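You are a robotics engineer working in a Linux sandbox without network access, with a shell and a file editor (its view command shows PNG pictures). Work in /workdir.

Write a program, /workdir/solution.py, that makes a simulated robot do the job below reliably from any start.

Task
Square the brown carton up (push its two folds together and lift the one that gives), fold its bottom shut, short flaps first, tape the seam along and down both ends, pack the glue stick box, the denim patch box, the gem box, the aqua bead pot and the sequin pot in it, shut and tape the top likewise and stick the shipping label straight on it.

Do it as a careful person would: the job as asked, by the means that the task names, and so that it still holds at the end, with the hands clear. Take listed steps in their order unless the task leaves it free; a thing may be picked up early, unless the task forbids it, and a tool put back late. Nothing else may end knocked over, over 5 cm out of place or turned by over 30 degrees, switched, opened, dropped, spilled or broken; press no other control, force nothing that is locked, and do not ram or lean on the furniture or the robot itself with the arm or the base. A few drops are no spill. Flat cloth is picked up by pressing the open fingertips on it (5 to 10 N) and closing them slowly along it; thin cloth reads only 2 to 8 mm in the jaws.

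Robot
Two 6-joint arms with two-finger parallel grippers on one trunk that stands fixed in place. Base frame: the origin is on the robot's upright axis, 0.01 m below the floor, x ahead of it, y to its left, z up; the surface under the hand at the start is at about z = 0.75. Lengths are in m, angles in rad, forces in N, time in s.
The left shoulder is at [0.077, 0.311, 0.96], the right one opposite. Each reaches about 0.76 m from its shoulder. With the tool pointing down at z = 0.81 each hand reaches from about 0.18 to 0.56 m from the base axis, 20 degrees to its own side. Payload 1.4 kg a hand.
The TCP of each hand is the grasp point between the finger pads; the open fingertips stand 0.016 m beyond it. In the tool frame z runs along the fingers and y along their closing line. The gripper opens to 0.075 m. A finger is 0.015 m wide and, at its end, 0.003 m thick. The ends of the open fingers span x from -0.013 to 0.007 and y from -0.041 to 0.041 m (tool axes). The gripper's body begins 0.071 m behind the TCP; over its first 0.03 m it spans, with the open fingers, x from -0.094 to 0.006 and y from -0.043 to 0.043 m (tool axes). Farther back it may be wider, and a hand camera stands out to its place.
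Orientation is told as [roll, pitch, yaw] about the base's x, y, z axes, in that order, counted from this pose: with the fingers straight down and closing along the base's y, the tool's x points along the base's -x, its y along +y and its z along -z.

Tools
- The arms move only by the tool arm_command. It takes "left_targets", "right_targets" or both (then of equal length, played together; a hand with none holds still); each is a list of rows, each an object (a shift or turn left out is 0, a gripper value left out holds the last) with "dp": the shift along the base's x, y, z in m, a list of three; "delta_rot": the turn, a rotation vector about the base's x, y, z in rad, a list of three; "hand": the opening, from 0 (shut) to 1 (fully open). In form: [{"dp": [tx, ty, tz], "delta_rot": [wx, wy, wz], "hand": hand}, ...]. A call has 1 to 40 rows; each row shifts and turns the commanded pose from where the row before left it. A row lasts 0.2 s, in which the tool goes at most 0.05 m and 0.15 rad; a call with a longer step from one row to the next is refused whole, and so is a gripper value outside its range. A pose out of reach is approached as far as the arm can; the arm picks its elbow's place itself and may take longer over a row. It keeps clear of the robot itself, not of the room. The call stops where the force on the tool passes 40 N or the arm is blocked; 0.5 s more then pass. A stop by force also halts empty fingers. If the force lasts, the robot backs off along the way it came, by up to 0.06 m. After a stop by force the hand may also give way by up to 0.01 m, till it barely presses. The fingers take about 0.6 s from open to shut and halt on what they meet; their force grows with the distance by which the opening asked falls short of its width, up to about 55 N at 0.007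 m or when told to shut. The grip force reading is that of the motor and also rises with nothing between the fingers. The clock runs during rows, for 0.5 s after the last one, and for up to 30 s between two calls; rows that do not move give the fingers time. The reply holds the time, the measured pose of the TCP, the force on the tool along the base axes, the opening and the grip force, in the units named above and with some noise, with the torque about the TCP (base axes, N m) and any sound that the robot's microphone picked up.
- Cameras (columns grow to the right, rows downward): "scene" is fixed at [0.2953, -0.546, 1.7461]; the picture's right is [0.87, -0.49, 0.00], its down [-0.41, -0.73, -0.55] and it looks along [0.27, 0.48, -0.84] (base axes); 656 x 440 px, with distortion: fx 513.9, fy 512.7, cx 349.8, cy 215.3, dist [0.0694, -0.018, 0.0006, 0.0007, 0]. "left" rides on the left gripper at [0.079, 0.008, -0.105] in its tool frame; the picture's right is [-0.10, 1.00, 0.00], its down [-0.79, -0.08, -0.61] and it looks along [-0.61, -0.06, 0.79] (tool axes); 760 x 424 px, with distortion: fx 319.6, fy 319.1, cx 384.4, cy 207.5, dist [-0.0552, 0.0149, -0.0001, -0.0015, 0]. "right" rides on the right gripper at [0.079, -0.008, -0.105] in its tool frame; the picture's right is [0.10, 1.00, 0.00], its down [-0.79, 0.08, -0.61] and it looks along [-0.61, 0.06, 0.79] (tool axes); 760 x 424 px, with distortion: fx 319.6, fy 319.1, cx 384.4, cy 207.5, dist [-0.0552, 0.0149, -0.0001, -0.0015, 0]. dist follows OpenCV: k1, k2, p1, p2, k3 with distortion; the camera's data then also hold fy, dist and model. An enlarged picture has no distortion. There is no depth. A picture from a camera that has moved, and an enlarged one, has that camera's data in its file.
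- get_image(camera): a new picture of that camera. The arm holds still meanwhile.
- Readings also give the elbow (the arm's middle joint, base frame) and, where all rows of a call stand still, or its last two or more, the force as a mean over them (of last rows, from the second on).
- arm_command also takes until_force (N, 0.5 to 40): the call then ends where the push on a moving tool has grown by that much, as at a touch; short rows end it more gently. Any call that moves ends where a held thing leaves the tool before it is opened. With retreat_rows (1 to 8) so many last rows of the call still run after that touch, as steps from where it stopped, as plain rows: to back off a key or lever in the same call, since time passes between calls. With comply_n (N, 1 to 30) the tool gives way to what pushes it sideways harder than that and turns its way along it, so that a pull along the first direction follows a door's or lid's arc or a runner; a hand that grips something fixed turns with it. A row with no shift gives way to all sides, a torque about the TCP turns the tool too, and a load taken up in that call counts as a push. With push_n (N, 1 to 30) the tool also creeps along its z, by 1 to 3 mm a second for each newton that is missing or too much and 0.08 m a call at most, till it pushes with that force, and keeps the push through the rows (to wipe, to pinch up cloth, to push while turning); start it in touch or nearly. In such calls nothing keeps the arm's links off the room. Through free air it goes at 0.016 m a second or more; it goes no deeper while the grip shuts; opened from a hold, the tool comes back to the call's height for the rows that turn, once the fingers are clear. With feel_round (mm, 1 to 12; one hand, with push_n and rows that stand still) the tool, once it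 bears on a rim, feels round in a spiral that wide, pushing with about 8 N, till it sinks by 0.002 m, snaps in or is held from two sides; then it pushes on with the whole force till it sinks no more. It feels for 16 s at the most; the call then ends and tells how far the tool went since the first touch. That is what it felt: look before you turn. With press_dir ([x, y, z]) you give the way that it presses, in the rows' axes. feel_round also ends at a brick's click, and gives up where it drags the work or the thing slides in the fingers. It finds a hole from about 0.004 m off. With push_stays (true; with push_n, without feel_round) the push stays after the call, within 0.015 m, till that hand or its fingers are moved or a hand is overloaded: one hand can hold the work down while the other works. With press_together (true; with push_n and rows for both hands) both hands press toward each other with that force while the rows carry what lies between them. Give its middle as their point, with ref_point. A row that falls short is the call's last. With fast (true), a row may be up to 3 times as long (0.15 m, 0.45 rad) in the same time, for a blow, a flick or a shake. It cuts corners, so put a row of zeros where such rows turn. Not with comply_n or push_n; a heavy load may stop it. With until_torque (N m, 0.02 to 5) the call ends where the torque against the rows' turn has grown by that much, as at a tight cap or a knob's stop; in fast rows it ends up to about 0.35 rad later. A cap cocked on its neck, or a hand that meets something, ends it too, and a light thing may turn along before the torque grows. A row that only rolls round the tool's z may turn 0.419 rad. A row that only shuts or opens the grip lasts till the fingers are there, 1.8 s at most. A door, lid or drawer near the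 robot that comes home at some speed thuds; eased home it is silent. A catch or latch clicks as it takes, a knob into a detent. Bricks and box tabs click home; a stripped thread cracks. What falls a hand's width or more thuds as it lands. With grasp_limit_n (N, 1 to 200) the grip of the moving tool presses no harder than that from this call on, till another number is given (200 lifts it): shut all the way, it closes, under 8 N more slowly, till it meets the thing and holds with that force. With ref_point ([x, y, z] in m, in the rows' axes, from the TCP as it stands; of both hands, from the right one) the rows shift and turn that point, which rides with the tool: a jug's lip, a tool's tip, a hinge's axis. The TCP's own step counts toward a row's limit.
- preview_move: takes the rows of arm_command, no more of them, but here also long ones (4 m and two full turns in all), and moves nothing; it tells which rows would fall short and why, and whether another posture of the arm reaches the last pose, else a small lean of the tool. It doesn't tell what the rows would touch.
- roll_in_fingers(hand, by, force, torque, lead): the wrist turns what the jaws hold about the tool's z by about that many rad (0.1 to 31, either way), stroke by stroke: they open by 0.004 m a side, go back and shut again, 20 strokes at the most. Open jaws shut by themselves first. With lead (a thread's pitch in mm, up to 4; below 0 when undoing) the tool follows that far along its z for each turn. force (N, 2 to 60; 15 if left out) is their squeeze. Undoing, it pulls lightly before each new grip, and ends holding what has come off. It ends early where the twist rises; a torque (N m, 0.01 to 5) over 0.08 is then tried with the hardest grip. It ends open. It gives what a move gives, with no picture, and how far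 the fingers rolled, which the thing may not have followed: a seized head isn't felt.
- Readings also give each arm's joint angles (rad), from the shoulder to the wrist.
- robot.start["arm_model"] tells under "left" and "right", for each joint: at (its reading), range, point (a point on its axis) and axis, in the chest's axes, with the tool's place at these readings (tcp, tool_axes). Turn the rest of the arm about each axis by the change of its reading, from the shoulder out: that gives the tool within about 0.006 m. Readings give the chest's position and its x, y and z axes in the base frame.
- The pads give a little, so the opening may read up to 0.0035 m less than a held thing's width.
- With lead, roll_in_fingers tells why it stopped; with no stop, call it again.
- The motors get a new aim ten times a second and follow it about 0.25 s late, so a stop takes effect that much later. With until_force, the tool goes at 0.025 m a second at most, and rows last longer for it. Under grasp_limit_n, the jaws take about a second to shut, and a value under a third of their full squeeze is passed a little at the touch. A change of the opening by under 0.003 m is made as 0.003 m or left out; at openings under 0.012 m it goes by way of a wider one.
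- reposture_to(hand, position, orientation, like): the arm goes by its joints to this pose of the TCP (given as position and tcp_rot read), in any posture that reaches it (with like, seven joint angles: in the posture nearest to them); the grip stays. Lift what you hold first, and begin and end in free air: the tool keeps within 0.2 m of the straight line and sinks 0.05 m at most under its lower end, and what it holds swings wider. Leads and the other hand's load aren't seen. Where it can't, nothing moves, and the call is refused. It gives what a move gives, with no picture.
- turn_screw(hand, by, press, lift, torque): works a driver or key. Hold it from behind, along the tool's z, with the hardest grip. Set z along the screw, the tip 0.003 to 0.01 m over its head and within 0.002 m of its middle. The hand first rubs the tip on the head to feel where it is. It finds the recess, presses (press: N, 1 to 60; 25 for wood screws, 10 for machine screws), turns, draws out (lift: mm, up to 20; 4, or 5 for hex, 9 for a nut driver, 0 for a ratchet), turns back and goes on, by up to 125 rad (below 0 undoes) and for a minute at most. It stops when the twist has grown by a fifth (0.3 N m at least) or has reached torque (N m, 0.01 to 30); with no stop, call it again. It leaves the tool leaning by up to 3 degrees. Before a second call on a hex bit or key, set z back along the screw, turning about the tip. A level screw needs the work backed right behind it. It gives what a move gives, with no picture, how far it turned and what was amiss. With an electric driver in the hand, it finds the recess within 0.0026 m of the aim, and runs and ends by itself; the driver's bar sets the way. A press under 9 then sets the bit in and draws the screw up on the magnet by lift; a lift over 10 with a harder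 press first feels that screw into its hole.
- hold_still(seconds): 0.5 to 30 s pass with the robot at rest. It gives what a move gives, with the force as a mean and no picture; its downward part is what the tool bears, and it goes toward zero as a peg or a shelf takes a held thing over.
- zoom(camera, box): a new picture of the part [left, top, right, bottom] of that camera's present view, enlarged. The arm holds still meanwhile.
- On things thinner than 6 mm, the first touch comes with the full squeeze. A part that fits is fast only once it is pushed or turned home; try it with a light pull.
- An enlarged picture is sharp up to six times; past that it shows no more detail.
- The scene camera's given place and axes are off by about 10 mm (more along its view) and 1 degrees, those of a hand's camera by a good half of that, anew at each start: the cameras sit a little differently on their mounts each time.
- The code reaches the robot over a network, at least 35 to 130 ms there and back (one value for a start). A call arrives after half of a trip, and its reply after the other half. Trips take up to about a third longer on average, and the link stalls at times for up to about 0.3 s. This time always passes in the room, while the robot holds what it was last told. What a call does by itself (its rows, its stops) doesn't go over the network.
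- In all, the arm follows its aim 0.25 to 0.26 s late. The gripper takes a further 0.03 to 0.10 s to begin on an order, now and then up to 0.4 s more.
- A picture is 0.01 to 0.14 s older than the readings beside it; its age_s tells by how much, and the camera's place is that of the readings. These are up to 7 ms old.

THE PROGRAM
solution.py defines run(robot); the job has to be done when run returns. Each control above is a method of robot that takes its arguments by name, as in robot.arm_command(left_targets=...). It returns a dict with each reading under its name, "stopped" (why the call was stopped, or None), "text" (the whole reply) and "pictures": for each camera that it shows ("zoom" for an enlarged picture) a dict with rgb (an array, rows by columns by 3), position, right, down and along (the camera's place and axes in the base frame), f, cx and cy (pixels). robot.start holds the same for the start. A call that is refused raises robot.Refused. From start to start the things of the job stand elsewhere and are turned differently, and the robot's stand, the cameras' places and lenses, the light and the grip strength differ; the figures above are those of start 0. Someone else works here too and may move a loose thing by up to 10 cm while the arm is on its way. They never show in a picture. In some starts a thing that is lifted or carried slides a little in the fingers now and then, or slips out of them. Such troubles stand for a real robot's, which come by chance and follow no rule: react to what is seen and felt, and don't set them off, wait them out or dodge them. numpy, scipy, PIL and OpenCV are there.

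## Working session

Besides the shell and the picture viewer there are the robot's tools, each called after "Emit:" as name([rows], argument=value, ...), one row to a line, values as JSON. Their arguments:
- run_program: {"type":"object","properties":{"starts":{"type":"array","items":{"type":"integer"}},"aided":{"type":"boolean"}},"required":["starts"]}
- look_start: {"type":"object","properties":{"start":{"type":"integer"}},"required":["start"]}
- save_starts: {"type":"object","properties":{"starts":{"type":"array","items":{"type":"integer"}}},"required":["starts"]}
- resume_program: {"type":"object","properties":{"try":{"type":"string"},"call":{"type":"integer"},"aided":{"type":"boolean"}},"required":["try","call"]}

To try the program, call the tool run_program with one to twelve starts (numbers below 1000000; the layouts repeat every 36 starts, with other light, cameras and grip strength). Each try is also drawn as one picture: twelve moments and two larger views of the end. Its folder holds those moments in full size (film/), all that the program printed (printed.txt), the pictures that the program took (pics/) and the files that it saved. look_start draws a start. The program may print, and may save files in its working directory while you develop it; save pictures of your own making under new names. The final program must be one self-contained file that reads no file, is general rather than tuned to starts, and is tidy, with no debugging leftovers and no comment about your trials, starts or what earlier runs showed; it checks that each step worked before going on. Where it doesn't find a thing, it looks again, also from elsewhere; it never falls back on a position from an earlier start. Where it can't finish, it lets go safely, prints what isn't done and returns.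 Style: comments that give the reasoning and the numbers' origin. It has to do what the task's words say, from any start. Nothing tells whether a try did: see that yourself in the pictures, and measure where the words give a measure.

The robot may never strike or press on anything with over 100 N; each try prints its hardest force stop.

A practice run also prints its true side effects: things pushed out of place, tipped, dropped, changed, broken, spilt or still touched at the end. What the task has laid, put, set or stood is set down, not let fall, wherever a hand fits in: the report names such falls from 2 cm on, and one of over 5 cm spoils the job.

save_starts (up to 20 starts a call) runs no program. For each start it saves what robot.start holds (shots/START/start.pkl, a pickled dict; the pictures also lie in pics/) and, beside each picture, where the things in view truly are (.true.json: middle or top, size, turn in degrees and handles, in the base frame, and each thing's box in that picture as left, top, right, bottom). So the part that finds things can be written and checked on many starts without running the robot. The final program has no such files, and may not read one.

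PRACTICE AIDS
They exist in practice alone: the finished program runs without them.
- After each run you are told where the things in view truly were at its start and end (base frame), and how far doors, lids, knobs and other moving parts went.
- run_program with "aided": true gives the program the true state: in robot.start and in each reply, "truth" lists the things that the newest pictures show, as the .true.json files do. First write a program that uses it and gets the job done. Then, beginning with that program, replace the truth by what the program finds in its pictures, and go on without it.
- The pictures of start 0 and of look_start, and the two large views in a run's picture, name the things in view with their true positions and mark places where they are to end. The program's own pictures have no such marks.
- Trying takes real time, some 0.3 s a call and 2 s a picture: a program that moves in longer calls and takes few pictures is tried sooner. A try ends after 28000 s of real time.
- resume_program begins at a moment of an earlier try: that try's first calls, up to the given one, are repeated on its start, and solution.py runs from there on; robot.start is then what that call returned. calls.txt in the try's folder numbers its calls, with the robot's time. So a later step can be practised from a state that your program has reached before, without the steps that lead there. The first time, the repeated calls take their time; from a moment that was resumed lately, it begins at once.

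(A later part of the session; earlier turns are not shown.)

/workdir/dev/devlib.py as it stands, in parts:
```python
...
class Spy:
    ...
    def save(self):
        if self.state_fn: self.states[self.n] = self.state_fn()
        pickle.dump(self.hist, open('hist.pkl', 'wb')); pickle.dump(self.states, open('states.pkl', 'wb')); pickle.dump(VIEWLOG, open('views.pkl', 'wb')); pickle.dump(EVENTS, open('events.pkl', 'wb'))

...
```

```bash
cd /workdir && cat dev/k60_eyes.py && cat dev/k65_find.py
```

```text
# ----------------------------------------------------------------------------
# Finding things: colours tell where a thing roughly is, its outline where exactly
# ----------------------------------------------------------------------------
TABLE_RGB = vec(125, 160, 142)  # every camera is balanced so that the table top looks like this
HIDDEN, MIXED, DARK, WHITE, TABLETOP, GREEN, BROWN, ORANGE, YELLOW, RED, PINK, PURPLE, BLUE, GLARE = 2 ** np.arange(14)
# Ranges of hue (degrees), saturation and value.
COLOURS = {DARK: (0, 360, 0, 0.42, 0, 0.45), WHITE: (0, 360, 0, 0.14, 0.55, 9), TABLETOP: (115, 185, 0.12, 0.4, 0.22, 9),
           GREEN: (95, 180, 0.45, 1, 0.12, 9), BROWN: (17, 48, 0.18, 0.68, 0.15, 9), ORANGE: (19, 48, 0.68, 1, 0.15, 9),
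           YELLOW: (42, 64, 0.45, 1, 0.3, 9), RED: (349, 376, 0.35, 1, 0.15, 9), PINK: (314, 349, 0.25, 1, 0.2, 9),
           PURPLE: (258, 314, 0.35, 1, 0.12, 9), BLUE: (195, 250, 0.42, 1, 0.12, 9)}
CARDBOARD, PALE = BROWN | ORANGE, WHITE | GLARE
PLAN_CELL = 0.005


def all_but(colours):
    return ~(colours | MIXED | HIDDEN | GLARE)


def sample(image, pixels, default):
    """What an image holds at some pixels; `default` outside it."""
    column, row = np.moveaxis(np.rint(np.clip(pixels, -1, image.shape[1::-1])).astype(int), -1, 0)
    return np.pad(image, [(0, 1)] * 2 + [(0, 0)] * (image.ndim - 2), constant_values=default)[row, column]


def colours_at(image, pixels, wanted):
    """GLARE may be anything light, so it counts as hidden unless it is among the colours `wanted`."""
    seen = sample(image, pixels, HIDDEN)
    return np.where(seen & GLARE & ~wanted, HIDDEN, seen)


def white_balance(views, table):
    """Gains for a camera. The table top is the commonest colour among the less red half of what lies on it."""
    spots = vec(*grid(np.arange(0.33, 0.7, 0.025), np.arange(-0.6, 0.6, 0.025)), table)
    rgb = np.vstack([sample(view.rgb, view.project(spots), 0) for view in views])
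    rgb = rgb[rgb.min(1) > 60]
    tint = np.log(rgb[:, ::2] / rgb[:, 1:2])
    alike = length(tint[tint[:, 0] < np.median(tint[:, 0])][::10, None] - tint) < 0.04
    level = np.median(rgb[alike[alike.sum(1).argmax()]], 0)
    return np.where(level > 250, TABLE_RGB[0] / level[0], TABLE_RGB / level)  # red is the last to be cut off


def is_dazzled(gain):
    """Whether a camera's pictures are so bright that blue fades and even parts of the table come out white."""
    return gain[1] < 0.7


def silhouette(view, parts):
    """The pixels that convex parts cover, each given by its corners."""
    mask = np.zeros(view.rgb.shape[:2], np.uint8)
    for corners in parts:
        ahead = (corners - view.pose.p) @ view.pose.R[:, 2] - 0.02
        i, j = grid(np.flatnonzero(ahead > 0), np.flatnonzero(ahead <= 0))
        cut = corners[i] + (corners[j] - corners[i]) * (ahead[i] / (ahead[i] - ahead[j]))[:, None]
        if ahead.max() > 0:
            cv2.fillConvexPoly(mask, cv2.convexHull(np.int32(8 * view.project(np.vstack([corners[ahead > 0], cut])))), 1, shift=3)
    return mask > 0


def name_colours(view, gain):
    """Give each pixel one of the COLOURS, or HIDDEN where it shows one of the arms."""
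    hue, view.saturation, value = cv2.split(cv2.cvtColor(cv2.GaussianBlur(np.float32(view.rgb * gain / 255), (3, 3), 0.6), cv2.COLOR_RGB2HSV))
    view.colours = np.where(value < 0.15, DARK, MIXED)
    for colour, (h0, h1, s0, s1, v0, v1) in COLOURS.items():
        view.colours[((hue - h0) % 360 <= h1 - h0) & (view.saturation >= s0) & (view.saturation <= s1) & (value >= v0) & (value <= v1)] = colour
    # In a bright picture red is cut off, which turns wood and card pale yellow, and yellow greenish.
    bleached = (view.colours == MIXED) & (view.rgb[..., 0] > 245) & (np.abs(hue - 65) < 20) & (view.saturation > 0.04)
    view.colours[bleached] = np.where(view.saturation[bleached] > 0.45, YELLOW, BROWN)
    if is_dazzled(gain):
        view.colours[(view.rgb[..., 2] > 244) & (np.abs(hue - 205) < 22) & (view.saturation > 0.14)] = BLUE
        view.colours[(view.rgb[..., 1:].min(2) > 244) & (view.saturation < 0.14)] = GLARE
    own, other = [np.column_stack(arm_balls(side, view.joints[side], view.openings[side])) for side in (view.side, OTHER[view.side])]
    balls, around = np.vstack([own[:2 * len(FINGER_BALLS) + 4], other]), unit(vec(*grid(*[(-1, 0, 1)] * 3)))
    view.colours[silhouette(view, balls[:, None, :3] + 1.25 * balls[:, None, 3:] * around)] = HIDDEN


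def colours_beside(view, others):
    """A view's colours, with the boxes `others` blanked out."""
    return np.where(silhouette(view, Boxes(others.pose, others.half + 0.004).corners()), HIDDEN, view.colours)


def agreement(views, colours, points, wanted):
    """From 0 to 1: how far the views, the steep ones most, agree that the points show one of the `wanted` colours."""
    seen = np.array([colours_at(image, view.project(points), wanted) for view, image in zip(views, colours)])
    weight = (seen != HIDDEN) * np.array([0.1 + unit(view.pose.p - points)[..., 2] ** 4 for view in views])
    return (weight * (seen & wanted > 0)).sum(0) / (weight.sum(0) + 0.05)


def search(views, pattern, near, reach, turns, others=Boxes()):
    """The pose, shifted from `near` along the table and turned by one of `turns`, at which a pattern matches best.

    A pattern lists groups of points, each with the colours that it should show.
    """
    colours, steps = [colours_beside(view, others) for view in views], np.arange(-reach, reach, PLAN_CELL)
    cells, scores = near.p + vec(steps[:, None], steps, 0), np.zeros((len(pattern), len(turns), len(steps), len(steps)), np.float32)
    for group, (points, wanted) in zip(scores, pattern):
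        points = apply(near.R, points)
        size, levels = int(length(points[:, :2]).max() / PLAN_CELL) + 2, np.rint(points[:, 2] / 0.025)
        for level in np.unique(levels):
            layer = points[levels == level]
            shown = np.float32(agreement(views, colours, cells + layer[:, 2].mean() * EZ, wanted))
            for score, turn in zip(group, turns):
                stencil = np.zeros((2 * size + 1,) * 2, np.float32)
                np.add.at(stencil, tuple(size + np.rint(apply(rot(EZ, turn), layer).T[:2] / PLAN_CELL).astype(int)), 1 / len(points))
                score += cv2.filter2D(shown, -1, stencil, borderType=cv2.BORDER_CONSTANT)
    turn, *cell = np.unravel_index(ndimage.gaussian_filter((scores + 0.05).prod(0), 0.7).argmax(), scores.shape[1:])
    return Pose(cells[tuple(cell)], rot(EZ, turns[turn]) @ near.R)


def outline(view, parts):
    """Points every few pixels along the outline of convex parts, as shares between two corners, and its outward normals."""
    pixels, (count, each, _) = view.project(parts), parts.shape
    hulls = [each * k + cv2.convexHull(np.float32(pixels[k]), returnPoints=False).ravel() for k in range(count)]
    first, second = np.concatenate(hulls), np.concatenate([np.roll(hull, -1) for hull in hulls])
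    corners, pixels = parts.reshape(-1, 3), pixels.reshape(-1, 2)
    ahead = (corners - view.pose.p) @ view.pose.R[:, 2] > 0.02
    samples = np.minimum(length(pixels[second] - pixels[first]) / 6 + 0.6, 60).astype(int) * (ahead[first] & ahead[second])
    share = np.concatenate([(np.arange(n) + 0.5) / max(n, 1) for n in samples])[:, None]
    first, second = np.repeat(first, samples), np.repeat(second, samples)
    normal = unit(pixels[second] - pixels[first])[:, ::-1] * (1, -1)
    at = view.project(corners[first] * (1 - share) + corners[second] * share)
    keep = ~sample(silhouette(view, parts), at[:, None] + normal[:, None] * vec(2, 5)[:, None], True).any(1)
    return first[keep], second[keep], share[keep], at[keep], normal[keep]


def fit_outline(views, model, spread, inside, outside, others=Boxes(), reaches=(20, 12, 7, 4, 4)):
    """The parameters for which the outline of the parts `model(parameters)` runs between `inside` and `outside` colours.

    Each is expected within about its `spread` of zero. Also returns the share of the outline in sight that fits.
    """
    colours, spread = [colours_beside(view, others) for view in views], np.asarray(spread, float)
    x = np.zeros(len(spread))
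    for reach in reaches:  # pixels
        parts = np.array([model(x + step) for step in np.vstack([0 * x, 1e-3 * np.diag(spread)])])
        corners, steps = parts.reshape(len(parts), -1, 3), np.arange(-reach - 3, reach + 4)
        slopes, misses = [], []
        for view, image in zip(views, colours):
            first, second, share, at, normal = outline(view, parts[0])
            seen = colours_at(image, at[:, None] + normal[:, None] * steps[:, None], inside | outside)
            runs = [np.lib.stride_tricks.sliding_window_view(seen & wanted > 0, 3, 1).sum(-1) for wanted in (inside, outside)]
            edge = np.where(np.minimum(runs[0][:, :-4], runs[1][:, 4:]) >= 2, runs[0][:, :-4] + runs[1][:, 4:], -9)
            nearest = (edge - np.abs(steps[3:-3]) / reach).argmax(1)[:, None] - reach
            vote = 4.0**edge * (np.abs(steps[3:-3] - nearest) <= 2)
            miss = np.where(edge.max(1) > 0, vote @ steps[3:-3] / vote.sum(1), 1e3)
            moved = dot(view.project(corners[1:, first] * (1 - share) + corners[1:, second] * share) - at, normal)
            in_sight = (seen[:, reach:reach + 7] != HIDDEN).all(1) | (miss < reach)
            slopes.append(1e3 * moved.T[in_sight])
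            misses.append(miss[in_sight])
        slope, miss, step = np.vstack(slopes), np.concatenate(misses), 0 * x
        for tolerance in np.geomspace(reach, max(reach / 4, 1.5), 5):
            # Neighbouring points err alike, so about ten of them count as one.
            weighted = slope.T * 0.1 / (1 + ((miss - slope @ step) / tolerance) ** 2) ** 2
            step = np.linalg.solve(weighted @ slope + np.eye(len(x)), weighted @ miss - x / spread)
        x = x + step * spread
    return x, (np.abs(miss - slope @ step) < 3).sum() / (len(miss) + 10)


def fit_place(views, parts, near, inside, outside, others=Boxes(), height=0.0003):
    """The pose of a rigid thing that stands on a level surface, which is known within `height`, and how well it fits."""
    def place(x):
        return near.shifted(x[:3]).turned(x[3] * EZ)

    x, quality = fit_outline(views, lambda x: place(x) @ parts, (0.02, 0.02, height, 0.2), inside, outside, others)
    return place(x), quality


def ring(radius, z):
    angles = np.arange(24) * 15 * DEG
    return vec(radius * np.cos(angles), radius * np.sin(angles), np.reshape(z, (-1, 1))).reshape(-1, 3)


def border(long, wide, z):
    square = ring(1, 0)[:, :2]
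    return vec(*(square / np.abs(square).max(1, keepdims=True) * (long / 2, wide / 2)).T, z)


def patch(long, wide, z):
    return vec(*grid(np.linspace(-long, long, 9) / 2, np.linspace(-wide, wide, 7) / 2), z)


def convex(*parts):
    """Convex parts, with their corners repeated so that all have equally many."""
    return np.array([np.resize(part, (max(map(len, parts)), 3)) for part in parts])


# ----------------------------------------------------------------------------
# Finding the things of the job
# ----------------------------------------------------------------------------
ITEM_COLOURS = dict(zip(ITEMS, (GREEN, PURPLE, PINK | RED, BLUE, YELLOW)))


def look_of_item(name):
    """Upright, a box is told by the white field on it and a pot by its white lid."""
    (long, wide, high), colour = ITEM_SIZES[name], ITEM_COLOURS[ITEM_OF[name]]
    parts, pattern = SHAPES[name].corners(), [(patch(0.7 * long, 0.4 * wide, high), colour)]
    if "pot" in name and name.endswith(ON_ITS_SIDE):
        parts = convex(Pose(high / 2 * EZ, rot(EX, np.pi / 2)) @ ring(long / 2 - 0.001, (-wide / 2, wide / 2)))
    elif "pot" in name:
        parts = convex(ring(long / 2, vec(0, 0.008) + (high - 0.008) * (name in ITEMS)), ring(long / 2 - 0.002, (0, high)))
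        if name in ITEMS:
            pattern = [(patch(long / 2, long / 2, high), PALE), (ring(long / 4, 0.004), colour)]
    elif name in ITEMS:
        rim = colour | CARDBOARD * (colour == YELLOW)  # from afar a thin yellow rim blurs into the board
        return (convex(border(0.88 * long, 0.58 * wide, high)), PALE, all_but(PALE),
                [(border(long - 0.005, wide - 0.008, high), rim), (patch(0.8 * long, 0.4 * wide, high), PALE)])
    return parts, colour | WHITE | DARK, CARDBOARD | TABLETOP, pattern


# What each thing looks like: its telling parts, the colours inside and outside their outline, and a pattern to search for.
# From afar the glue stick box's thin yellow rim blurs into the board, so it is sought last.
LOOKS = {
    GUN: (convex(ring(0.037, 0.052), GUN_HANDLE.corners()[0]), RED, all_but(RED),
          [(ring(0.022, 0.052), RED), (ring(0.046, 0.052), CARDBOARD), (GUN_HANDLE.pose @ patch(0.11, 0.008, 0), RED)]),
    FEEDER: (convex(LABEL_ON_FEEDER @ LABEL_CORNERS), PALE, DARK | TABLETOP | BLUE,
             [(LABEL_ON_FEEDER @ border(0.1, 0.062, 0), PALE), (border(0.11, 0.11, 0.01), DARK | BLUE),
              (border(0.085, 0.094, 0.075)[np.r_[-7:8]], DARK | BLUE | MIXED)]),
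    BOARD: (BOARD_SHAPE.corners(), CARDBOARD, TABLETOP,
            [(border(0.28, 0.17, 0.004), BROWN), (border(0.28, 0.17, 0.004), all_but(TABLETOP)), (border(0.32, 0.21, 0.004), TABLETOP)]),
    **{name: look_of_item(name) for name in ITEM_SIZES}}
GOOD_FIT = 0.45


def lacks_colour(name, views, place):
    """Printed matter has white fields like a box, but not its colour, which covers 6 % of a box or more."""
    if "box" not in name:
        return False
    seen = np.concatenate([view.colours[silhouette(view, SHAPES[name].at(place).corners())] for view in views])
    return (seen & ITEM_COLOURS[ITEM_OF[name]] > 0).sum() < 0.01 * (seen != HIDDEN).sum()


def sight(bench, name, views, near, reach=None):
    """Where and how well the views show a thing, if at all: about at the pose `near`, or within `reach` of that point."""
    parts, inside, outside, pattern = LOOKS[name]
    others = bench.carton.boxes() + bench.things(set(bench.places) - {name, BOARD})
    turns = np.arange(-180, 180, 10) * DEG / (2 if name == FEEDER else 1)  # a feeder faces whoever works at it
    for _ in range(3 if reach else 1):
        place = search(views, pattern, planar(*near[:2], bench.table + 0.004, 0), reach, turns, others) if reach else near
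        foot = vec(*place.p[:2], bench.table)
        on_board = name in ITEM_SIZES and bench.things([BOARD]).distance(foot) < 0.001
        place, quality = fit_place(views, parts, Pose(foot + on_board * BOARD_HEIGHT * EZ, place.R), inside, outside, others)
        # From close by much of a thing is in shade, so less is asked where it only has to be confirmed.
        confirmed = not reach and length(place.p - near.p) < 0.006 and quality > 0.25
        if confirmed or quality > GOOD_FIT and not lacks_colour(name, views, place):
            return place, quality
        others += SHAPES[name].at(place)  # something that only looks like it
    return None, 0


def locate(bench, names, views, near, reach=None):
    """Note the place of the one among `names` that the views show best. Returns whether they show any."""
    clear = [view for view in views if not is_dazzled(bench.gains[view.side])]
    choices = itertools.product(names, [views] + [clear] * (0 < len(clear) < len(views)))
    name, place, quality = max(((name, *sight(bench, name, some, near, reach)) for name, some in choices), key=lambda fit: fit[2])
    if quality:
        bench.places[name] = place
    return quality > 0


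def locate_flat_carton(bench, views, height):
    """The same for the flat carton, which also tells the table's height if that is known only within `height`."""
    flat, long, wide = Carton(Pose((0, SHORT / 2, CARD))), 2 * (HINGE[0] + FLAP), LONG + SHORT
    pattern = [(patch(long - 0.03, wide - 0.03, 0.008), BROWN), (border(long + 0.03, wide + 0.03, 0), TABLETOP)]
    others = bench.things(bench.places)
    place = search(views, pattern, Pose((0.5, 0, bench.table)), 0.5, np.arange(-90, 90, 5) * DEG, others)
    place, quality = fit_place(views, flat.boxes().corners(), place, CARDBOARD, TABLETOP, others, height)
    if quality > GOOD_FIT:
        bench.table, bench.carton = place.p[2], flat.changed(place @ flat.pose)
    return quality > GOOD_FIT


def map_table(bench, views, features):
    """The table's front edge, and boxes round all else that is on it."""
    known = bench.carton.boxes() + bench.things(bench.places)
    colours = [colours_beside(view, known) for view in views]
    cells = vec(np.arange(0.1, 0.9, 0.01)[:, None], np.arange(-0.8, 0.8, 0.01), bench.table)
    bare, covered = [agreement(views, colours, cells, wanted) for wanted in (TABLETOP, all_but(TABLETOP))]
    # The edge is the line behind which most of the bare table lies, and least else.
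    edges = planar(*grid(np.arange(0.1, 0.4, 0.005), [0], [bench.table], np.arange(-15, 16) * DEG))
    bench.edge = max(edges, key=lambda edge: (bare - covered)[:35][(edge.inv() @ cells[:35])[..., 0] > 0].sum())
    taken = ndimage.binary_opening((bare < 0.1) & (covered > 0.3) & ((bench.edge.inv() @ cells)[..., 0] > 0.02), np.ones((3, 3)))
    # Cloth lies up to 0.09 high. What is taller shows by its features.
    tall = features[(features[:, 2] > bench.table + 0.06) & (length(features - (0.6, 0, bench.table)) < 0.8) & (features[:, 0] > 0.4)]
    points = np.vstack([cells[taken] + 0.05 * EZ, tall[(length(tall[:, None] - tall) < 0.05).sum(1) > 4]])
    # What is white all along the table's end is a wall.
    white = cells[0, (agreement(views, colours, cells, WHITE | DARK)[25:55] > 0.6).mean(0) > 0.5, 1]
    walls = Boxes.spanning(*[(0, 1.2, *sorted((beyond[np.abs(beyond).argmin()], 2 * beyond[0])), 0, 2)
                             for beyond in (white[white > 0.55], white[white < -0.55]) if len(beyond) > 3])
    points = points[((known + walls).distance(points * (1, 1, 0) + bench.table * EZ) > 0.02) & (points[:, 0] < 0.9)]
    block = np.unique(np.floor((points[:, 1:] - (0, bench.table)) / 0.1), axis=0, return_inverse=True)[1].ravel()
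    parts = [points[block == k] for k in np.unique(block)]
    bench.clutter = walls + Boxes.spanning(*[np.c_[part.min(0) - (0.005, 0.01, 0.05), part.max(0) + (0.02, 0.01, 0.04)]
                                             for part in parts if length(part[:, :2]).min() < 0.87])


def survey(bench):
    def is_found(name):
        """The items are sought on their board first."""
        return BOARD in bench.places and locate(bench, [name], views, bench.places[BOARD].p, 0.2) or locate(bench, [name], views, (0.5, 0), 0.7)

    views, features = calibrate(bench)
    bench.gains = {side: white_balance(views[SIDES.index(side)::2], bench.table) for side in SIDES}
    for view in views:
        name_colours(view, bench.gains[view.side])
    for turn in (15 * DEG, -15 * DEG, None):
        bench.places, missing = {}, CARTON
        if locate_flat_carton(bench, views, 0.02):
            missing = " and the ".join(name for name in (GUN, FEEDER, BOARD, *ITEMS) if not is_found(name))
        if not missing:
            return map_table(bench, views, features)
        require(turn, f"the {missing} can't be seen")
        for q in SURVEY[1:7]:
            bench.travel({side: tool_pose(side, q + (turn, 0, 0, 0, 0, turn)) for side in SIDES})
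            views += bench.views()


# Directions from which the hands look at something: first these, and if that isn't enough, the next.
VIEWPOINTS = [{side: vec(x, -MIRROR[side] * y, 1) for side in SIDES} for x, y in ((-0.5, 0.7), (-0.6, 0.15), (0, 1.2))]


def look_about(bench, near, eyes, reach):
    """Views of the table about a point. A hand goes farther than half the `reach` to the other side only to stand in for a dazzled camera."""
    sides = [side for side in SIDES if MIRROR[side] * near[1] < reach / 2 or is_dazzled(bench.gains[OTHER[side]])]
    return bench.look(vec(*near[:2], bench.table), {side: eyes[side] for side in sides}, 0.36)


def find(bench, name, *spots):
    """Look for a thing, first near some spots and then all over the table."""
    views = []
    for (eyes, reach), near in itertools.product(zip(VIEWPOINTS, (0.2, 0.4, 0.7)), spots):
        views += look_about(bench, near, eyes, reach)
        if locate(bench, [name], views, near, reach):
            return
    if name in ITEM_OF:  # it may have tipped over, so it counts as lost
        del bench.places[name]
        bench.last_ways.setdefault(ITEM_OF[name], (spots[0], spots[-1]))
    raise Failed(f"the {name} can't be seen")


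def beside_carton(bench):
    """What may be mistaken for cardboard or hide it: the other things, the hands' loads and the wooden floor."""
    floor = Boxes.spanning((-0.5, 0, -1, 1, -0.01, 0)).at(bench.edge)
    loads = [SHAPES[name].at(bench.arms.pose(side) @ pose) for side, (name, pose, _) in bench.held.items()]
    return sum(loads, bench.things(bench.places) + floor)


def fit_carton(bench, views, guess, leeway=1.0, colours=CARDBOARD):
    """The carton as the views show it, starting from a guess, and how well that fits."""
    def state(x):
        carton = guess.sheared(guess.corner + x[3])
        return Carton(carton.pose.turned(x[2] * EZ, guess.middle.p).shifted(vec(*x[:2], 0)), carton.corner, guess.flaps + free * x[4:].reshape(2, 4))

    # Flaps that are turned in keep the carton square. Those that it rests on and those that are shut stay as they are.
    shear = 0.3 if guess.flaps.max() < 40 * DEG else 0.03
    free = (guess.flaps < vec(89.5, 60, 89.5, 60) * DEG) & np.array([[guess.up != TOP], [guess.up != BOTTOM]]) & (not guess.is_flat)
    # So do the stiff long ones until a hand has been at them: against wood they show no edge, and the fit would wander.
    free[:, LONG_WALLS] &= bench.long_flaps_handled[:, None]
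    x, quality = fit_outline(views, lambda x: state(x).boxes().corners(), np.r_[leeway * vec(0.03, 0.03, 0.25, shear), [0.15 * leeway**0.5] * 8],
                             colours, all_but(colours) | GLARE, beside_carton(bench), (30, 20, 12, 7, 4, 4)[2 * (leeway < 1):])
    return state(x), quality


def measure_short_flaps(views, carton):
    """The open carton with its upper short flaps where their free edges show most contrast; folded in, they are no part of its outline."""
    end, angles, half = carton.up, np.arange(-80, 126, 2) * DEG, SHORT / 2 - 0.003
    rim = np.vstack([vec(FLAP, half * np.linspace(-0.85, 0.85, 20), 0), vec(*grid(np.linspace(0.03, FLAP - 0.008, 7), (-half, half)), 0)])
    out = 0.006 * np.where(rim[:, :1] == FLAP, EX, np.sign(rim) * EY)
    for wall in 2 * SHORT_WALLS:
        frames = carton.flap_frames()[end, wall] @ Pose(R=rot(-EY, angles - carton.flaps[end, wall]))
        points, others, score = frames[:, None, None] @ np.array([rim - out, rim + out]), carton.boxes()[np.arange(12) != 4 + 4 * end + wall], 0
        for view in views:
            pixels = view.project(points)
            shade = np.log(sample(cv2.blur(view.rgb, (3, 3)), pixels, 0) + 15.0)
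            colours = sample(view.colours, pixels, HIDDEN)
            contrast = np.minimum(np.abs(shade[:, 0] - shade[:, 1]).max(-1) / 0.3, 1) * (colours[:, 0] & (CARDBOARD | MIXED) > 0)
            in_sight = (colours != HIDDEN).all(1) & ~others.hide(view.pose.p, points[:, 0])
            score += (in_sight * np.clip(length(pixels[:, 0] - pixels[:, 1]) / 4 - 0.5, 0, 1) * (contrast - 0.4)).sum(1)
        score = ndimage.gaussian_filter1d(score, 1.5) - 3 * np.minimum(np.abs(angles - carton.flaps[end, wall]), 1)
        carton = carton.changed(flaps={(end, wall): angles[score.argmax()]})
    return carton


def tape_shows(views, carton):
    """Whether most of the seam is seen, and all of that is of a deeper colour than the card beside it (by 0.2 to 0.4 if taped) and, unlike a gap, as bright."""
    seam, beside = [carton.lid @ vec(np.linspace(-0.1, 0.1, 11)[:, None], y * vec(-1, -0.7, 0.7, 1), 0) for y in (0.013, 0.06)]
    seen = taped = False
    for view in views:
        (tint, light), (card_tint, card_light) = [
            np.median(sample(np.dstack([view.saturation, view.rgb[..., 0]]), view.project(points), 0), 1).T for points in (seam, beside)]
        in_sight = (sample(view.colours, view.project(np.hstack([seam, beside])), HIDDEN) != HIDDEN).all(1)
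        seen, taped = seen | in_sight, taped | in_sight & (tint > card_tint + 0.13) & (light > 0.85 * card_light)
    return seen.mean() > 0.5 and taped[seen].all()


def measure_long_flaps(bench, views, carton):
    """The standing carton's fit, or one with quite other angles of the upper long flaps if that is clearly better."""
    best = fit_carton(bench, views, carton, 0.3)
    if carton.flaps[carton.up, SHORT_WALLS].min() > 60 * DEG and tape_shows(views, best[0]):
        return fit_carton(bench, views, best[0].changed(flaps={carton.up: np.pi / 2}), 0.3)
    for wall in LONG_WALLS if bench.long_flaps_handled[carton.up] else ():
        other = max((fit_carton(bench, views, best[0].changed(flaps={(carton.up, wall): angle * DEG}), 0.3)
                     for angle in (-50, -25, 0, 25, 50, 70, 90)), key=lambda fit: fit[1])
        best = other if other[1] > best[1] + 0.045 else best
    return best


def seek_carton(bench, views, guess):
    """Fits for a carton that is about as guessed, but may be anywhere near, turned, and sheared while it is open."""
    foot = Pose(vec(*guess.middle.p[:2], bench.table))
    for shape in [guess] + [guess.sheared(60 * DEG)] * int(guess.flaps.max() < 40 * DEG and guess.corner > 70 * DEG):
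        pattern = [(0.97 * (shape.boxes().balls(0.025)[:, :3] - foot.p), CARDBOARD)]
        place = search(views, pattern, foot, 0.35, np.arange(-90, 90, 10) * DEG, beside_carton(bench))
        for turn in np.arange(0, 180, 30) * DEG:
            yield fit_carton(bench, views, shape.changed(Pose(place.p, rot(EZ, wrap(place.yaw + turn, np.pi))) @ foot.inv() @ shape.pose))


def find_carton(bench, *other_guesses):
    """Look at the carton. If it isn't as expected, it may be as one of the other guesses; a second look has to confirm that."""
    views, guesses = [], (bench.carton, *other_guesses)
    for eyes in VIEWPOINTS:
        views += bench.look(bench.carton.middle.p, {side: eyes[side] for side in SIDES if side not in bench.held}, 0.42)
        carton, quality = fit_carton(bench, views, bench.carton)
        if quality < 0.72:
            other = max((fit for guess in guesses for fit in seek_carton(bench, views, guess)), key=lambda fit: fit[1])
            carton, quality = other if other[1] > quality + 0.03 else (carton, quality)
        if carton.up is None and carton.flaps[BOTTOM].min() > 80 * DEG:
            # Lying or upturned, its outline is much the same, but only upturned does it have the tape on top.
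            middle = Pose(carton.middle @ (FLAP / 2 * EX), axes(np.cross(carton.pose.R[:, 1], EZ), -EZ))
            upturned = fit_carton(bench, views, carton.put(middle, bench.table))
            carton, quality = upturned if tape_shows(views, upturned[0]) else (carton, quality)
        if carton.up is not None:
            carton, quality = measure_long_flaps(bench, views, carton)
        if carton.is_open:
            carton, quality = fit_carton(bench, views, measure_short_flaps(views, carton), 0.3)
        as_expected = (carton.middle.gap(bench.carton.middle) < (0.04, 0.35)).all()
        if quality > 0.4:
            bench.carton = carton
        if quality > 0.6 and (as_expected or eyes is VIEWPOINTS[-1]):
            return views
    raise Failed("the carton can't be made out")


def has_moved(bench, name, sides):
    """Look from where the hands are whether a thing is still in its place, and find it again if not."""
    views = bench.views(*sides)
    if name == CARTON:
        # From so near little of the outline shows, much of it in shade, so another place counts only if it fits clearly better.
        (_, staying), (seen, moving) = [fit_carton(bench, views, bench.carton, leeway, CARDBOARD | DARK) for leeway in (0.06, 1)]
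        if staying > 0.45 and (moving < staying + 0.05 or (bench.carton.middle.gap(seen.middle) < (0.012, 0.1)).all()):
            return False
        find_carton(bench)
        return True
    before = bench.places[name]
    if not locate(bench, [name], views, before):
        find(bench, name, before.p)
        return True
    return (before.gap(bench.places[name]) > (0.004, 0.06)).any()


def approach(bench, name, what, make_plans, opening):
    """Choose a plan and bring the hands to its start; anew if the thing has been moved by the time they are there."""
    scores = []
    for look_again in (True, True, False):
        plans = make_plans()
        scores.append(min(score for score, _ in plans))
        require(scores[-1] < scores[0] + 4, f"the {name} has got to where it is hard to reach")
        plan, *details = bench.decide(what, plans)
        bench.travel({side: REST[side] for side in SIDES if side not in plan})
        bench.travel(step_of(plan, 0), opening if isinstance(opening, dict) else dict.fromkeys(plan, opening))
        if not (look_again and has_moved(bench, name, [side for side in plan if side not in bench.held])):
            return plan, *details
```

```bash
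cd /workdir && ls runs/087_start3037/pics/*.png | head -24 | xargs -n1 basename | tr '\n' ' '; python3 - <<'E'
from PIL import Image
import glob
fs=sorted(glob.glob('runs/087_start3037/pics/*.png'))
L=[f for f in fs if 'left' in f][:9]; R=[f for f in fs if 'right' in f][:3]
ims=[Image.open(f).resize((570,318)) for f in L+R]
W=Image.new('RGB',(570*3,318*4))
for i,im in enumerate(ims): W.paste(im,(570*(i%3),318*(i//3)))
W.save('dev/m.png')
E
cat dev/J; cat dev/job.py; cat dev/t_inside.py | head -50
```

```text
000_left.png 000_right.png 000_scene.png 010_left.png 011_right.png 016_left.png 017_right.png 022_left.png 023_right.png 028_left.png 029_right.png 034_left.png 035_right.png 040_left.png 041_right.png 046_left.png 047_right.png 052_left.png 053_right.png 060_left.png 061_right.png 068_left.png 069_right.png 074_left.png #!/bin/bash
# J "python settings" start [run call]
cd /workdir; echo "$1" > dev/set.py; python3 dev/build.py job.py,set.py $2 $3 $4 && python3 dev/names.py

# ---- whole job with vision checked against (and, with SUBST, mended by) the truth ----
SUBST = True; LAST = 12; FIRST = None
def print(*a): log('>P', *a)
def mm(v): return np.round(1000 * np.asarray(v)).astype(int)
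def fresh(robot, n0):
    robot.seen = set().union(*[e['truth'] for e in VIEWLOG[n0:]]); return robot.seen
def truth_carton(b, n0, guess):
    r = b.robot
    if sum(k.startswith('brown carton') for k in fresh(r, n0)) < 4: return None
    t = true_carton(r, guess.changed(guess.pose.shifted(-b.off))); return t.changed(t.pose.shifted(b.off))
def differ(a, t):
    d, w, f = a.middle.p - t.middle.p, length(a.middle.turn_to(t.middle)) / DEG, (a.flaps - t.flaps) / DEG
    c = (a.corner - t.corner) / DEG
    return f"d{mm(d)} r{w:.0f} c{c:.0f} f{np.round(f[:, :].ravel()[np.abs(f).argmax()]):.0f}@{np.abs(f).argmax()}", length(d[:2]) > 0.012 or w > 6 or abs(c) > 8 or np.abs(f).max() > 14
def show(c):
    m = c.middle.p
    return f"({m[0]:.3f},{m[1]:.3f},{c.lid.yaw / DEG - 90:.0f}) up{c.up} c{c.corner / DEG:.0f} " + ' '.join(','.join(f'{a / DEG:.0f}' for a in e) for e in c.flaps)
_find_carton, _has_moved, _locate, _check_gun = find_carton, has_moved, locate, check_gun_in_hand
def find_carton(b, *g):
    n0, exp, err, views = len(VIEWLOG), b.carton, None, []
    try: views = _find_carton(b, *g)
    except Failed as e: err = e
    t = truth_carton(b, n0, exp)
    EVENTS.append(dict(kind='carton', n=b.robot.n, views=(n0, len(VIEWLOG)), exp=plain(exp), guesses=plain(g), got=plain(b.carton), truth=plain(t), step=b.step, state=b.robot.state_fn()))
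    if t is not None:
        text, bad = differ(b.carton, t)
        log(f'> #{b.robot.n} C', show(t), '| moved', differ(t, exp)[0], '| seen', text, 'BAD' * int(bad), err or '')
        if SUBST and (bad or err):
            t.flaps[(exp.flaps == np.pi / 2) & (np.abs(t.flaps - np.pi / 2) < 0.1)] = np.pi / 2
            if t.up is not None: t = t.put(Pose(t.middle.p, axes(t.pose.R[:, 2] * (1, 1, 0), EZ * t.pose.R[2, 0])), b.table)
            b.carton, err = t, None
    if err: raise err
    return views
def has_moved(b, name, sides):
    n0, exp = len(VIEWLOG), b.carton; st = b.robot.state_fn()
    out = _has_moved(b, name, sides)
    EVENTS.append(dict(kind='moved', name=name, n=b.robot.n, views=(n0, n0 + (len(sides) or 2)), out=out, step=b.step, state=st))
    if out: log(f'> #{b.robot.n} has_moved', name)
    return out
def locate(b, names, views, near, reach=None):
    st = b.robot.state_fn(); ok = _locate(b, names, views, near, reach); name = ([n for n in names if n in b.places] + names)[0]
    if len(names) > 1: EVENTS.append(dict(kind='lost', name=names[0], n=b.robot.n, views=(len(VIEWLOG) - len(views), len(VIEWLOG)), step=b.step, state=st))
    if hasattr(b, 'off') and b.robot.truth:
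        t = true_place(b.robot, ITEM_OF.get(name, name)).shifted(b.off); p = b.places.get(name, t); d = p.p - t.p
        w = 0 if 'pot' in name else wrap(p.yaw - t.yaw, np.pi if name in ITEM_SIZES else 2 * np.pi) / DEG
        log('>' if not ok or length(d) > 0.006 or abs(w) > 4 or len(names) > 1 else '-', f'#{b.robot.n} locate', name, ok, mm(d), round(w), *([t.p, b.robot.truth[names[0]]['tilt']] if len(names) > 1 else []))
    return ok
@contextlib.contextmanager
def reporting(what):
    try: yield
    except Exception as e:
        print(f"While {what}: {e}.")
        if type(e).__name__ not in ('Failed', 'Refused'): log('> BUG', traceback.format_exc()[-700:])
def check_gun_in_hand(b):
    was = b.held[RIGHT][1] if RIGHT in b.held else None; n0 = len(VIEWLOG); st = b.robot.state_fn()
    _check_gun(b); now = b.held[RIGHT][1]
    EVENTS.append(dict(kind='gun', n=b.robot.n, views=(n0, len(VIEWLOG)), step=b.step, state=st))
    s = ''
    if 'red tape gun' in fresh(b.robot, n0): s = 'handle err ' + str(mm(b.arms.pose(RIGHT) @ now @ (-0.129, -0.027, 0.029) - b.off - b.robot.truth['red tape gun']['handles'][0]))
    log(f'> #{b.robot.n} gun roller', mm(now @ ROLLER - was @ ROLLER), s)
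def experiment(robot, A):
    b = DevBench(robot, A)
    for k, step in list(enumerate(JOB + [TIDYING]))[getattr(b, 'step', 0) if FIRST is None else FIRST:LAST + 1]:
        b.step = k; robot.states[robot.n] = robot.state_fn(); log(f'> STEP {k} #{robot.n} t={A.reply["t"]:.0f}')
        ok = attempt(b, *step)
        if k == 0 and ok and robot.truth:
            robot.seen = set(robot.truth); d = {n: p.p - true_place(robot, n).p for n, p in b.places.items()}; d[CARTON] = b.carton.middle.p - true_carton(robot).middle.p
            b.off = vec(*np.median(list(d.values()), 0)[:2], d[CARTON][2])
            log('> off', mm(b.off), 'worst', max((mm(length((v - b.off)[:2])), n) for n, v in d.items()))
        if not ok: log('> GAVE UP', k); break
    else: b.step = LAST + 1; log(f'> END #{robot.n} t={A.reply["t"]:.0f}')
    if LAST == 12 and ok: back_off(b)
# replay shown_inside on saved views
import glob,pickle,sys,os,json,numpy as np
from PIL import Image
exec(''.join(open(f).read() for f in sorted(glob.glob('/workdir/dev/k[0-9]*.py'))))
exec(open('/workdir/dev/feas.py').read().split('exec(src)')[1].split("b=load(")[0])
def go(run,lo,hi):
    D='/workdir/runs/'+run; V=pickle.load(open(D+'/views.pkl','rb'))
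    f=sorted([p for p in glob.glob(D+'/pics/*.png') if not os.path.basename(p).startswith('000')],key=lambda p:int(os.path.basename(p).split('_')[0]))[-len(V):]
    k=[i for i,v in enumerate(V) if lo<v['n']<=hi]; k=k[:2] if run.startswith('086') else k[-2:]
    b=load(run,V[k[0]]['n']); vs=[]
    for i in k:
        v=V[i]; pic={**json.load(open(f[i][:-3]+'json')),'rgb':np.array(Image.open(f[i]).convert('RGB'))}
        w=View(pic,v['side'],{v['side']:v['q'],OTHER[v['side']]:v['other']},v['opening'],b.mounts[v['side']]@b.mount_errors[v['side']]); w.pose=unplain(v['pose']); name_colours(w,b.gains[v['side']]); vs.append(w)
    b.look=lambda *a:vs[:1]; b.views=lambda *a:vs[1:]; b.arms.jaws=lambda *a:None
    print(run,lo,[n.split()[0] for n in shown_inside(b,list(ITEMS))])
for lo in (490,588,687,740,848): go('086_start3015',lo,lo+9)
for s,n in ((3005,642),(3012,644),(3013,677),(3016,655),(3019,648)): go(f'083_start{s}',n-9,n)
```

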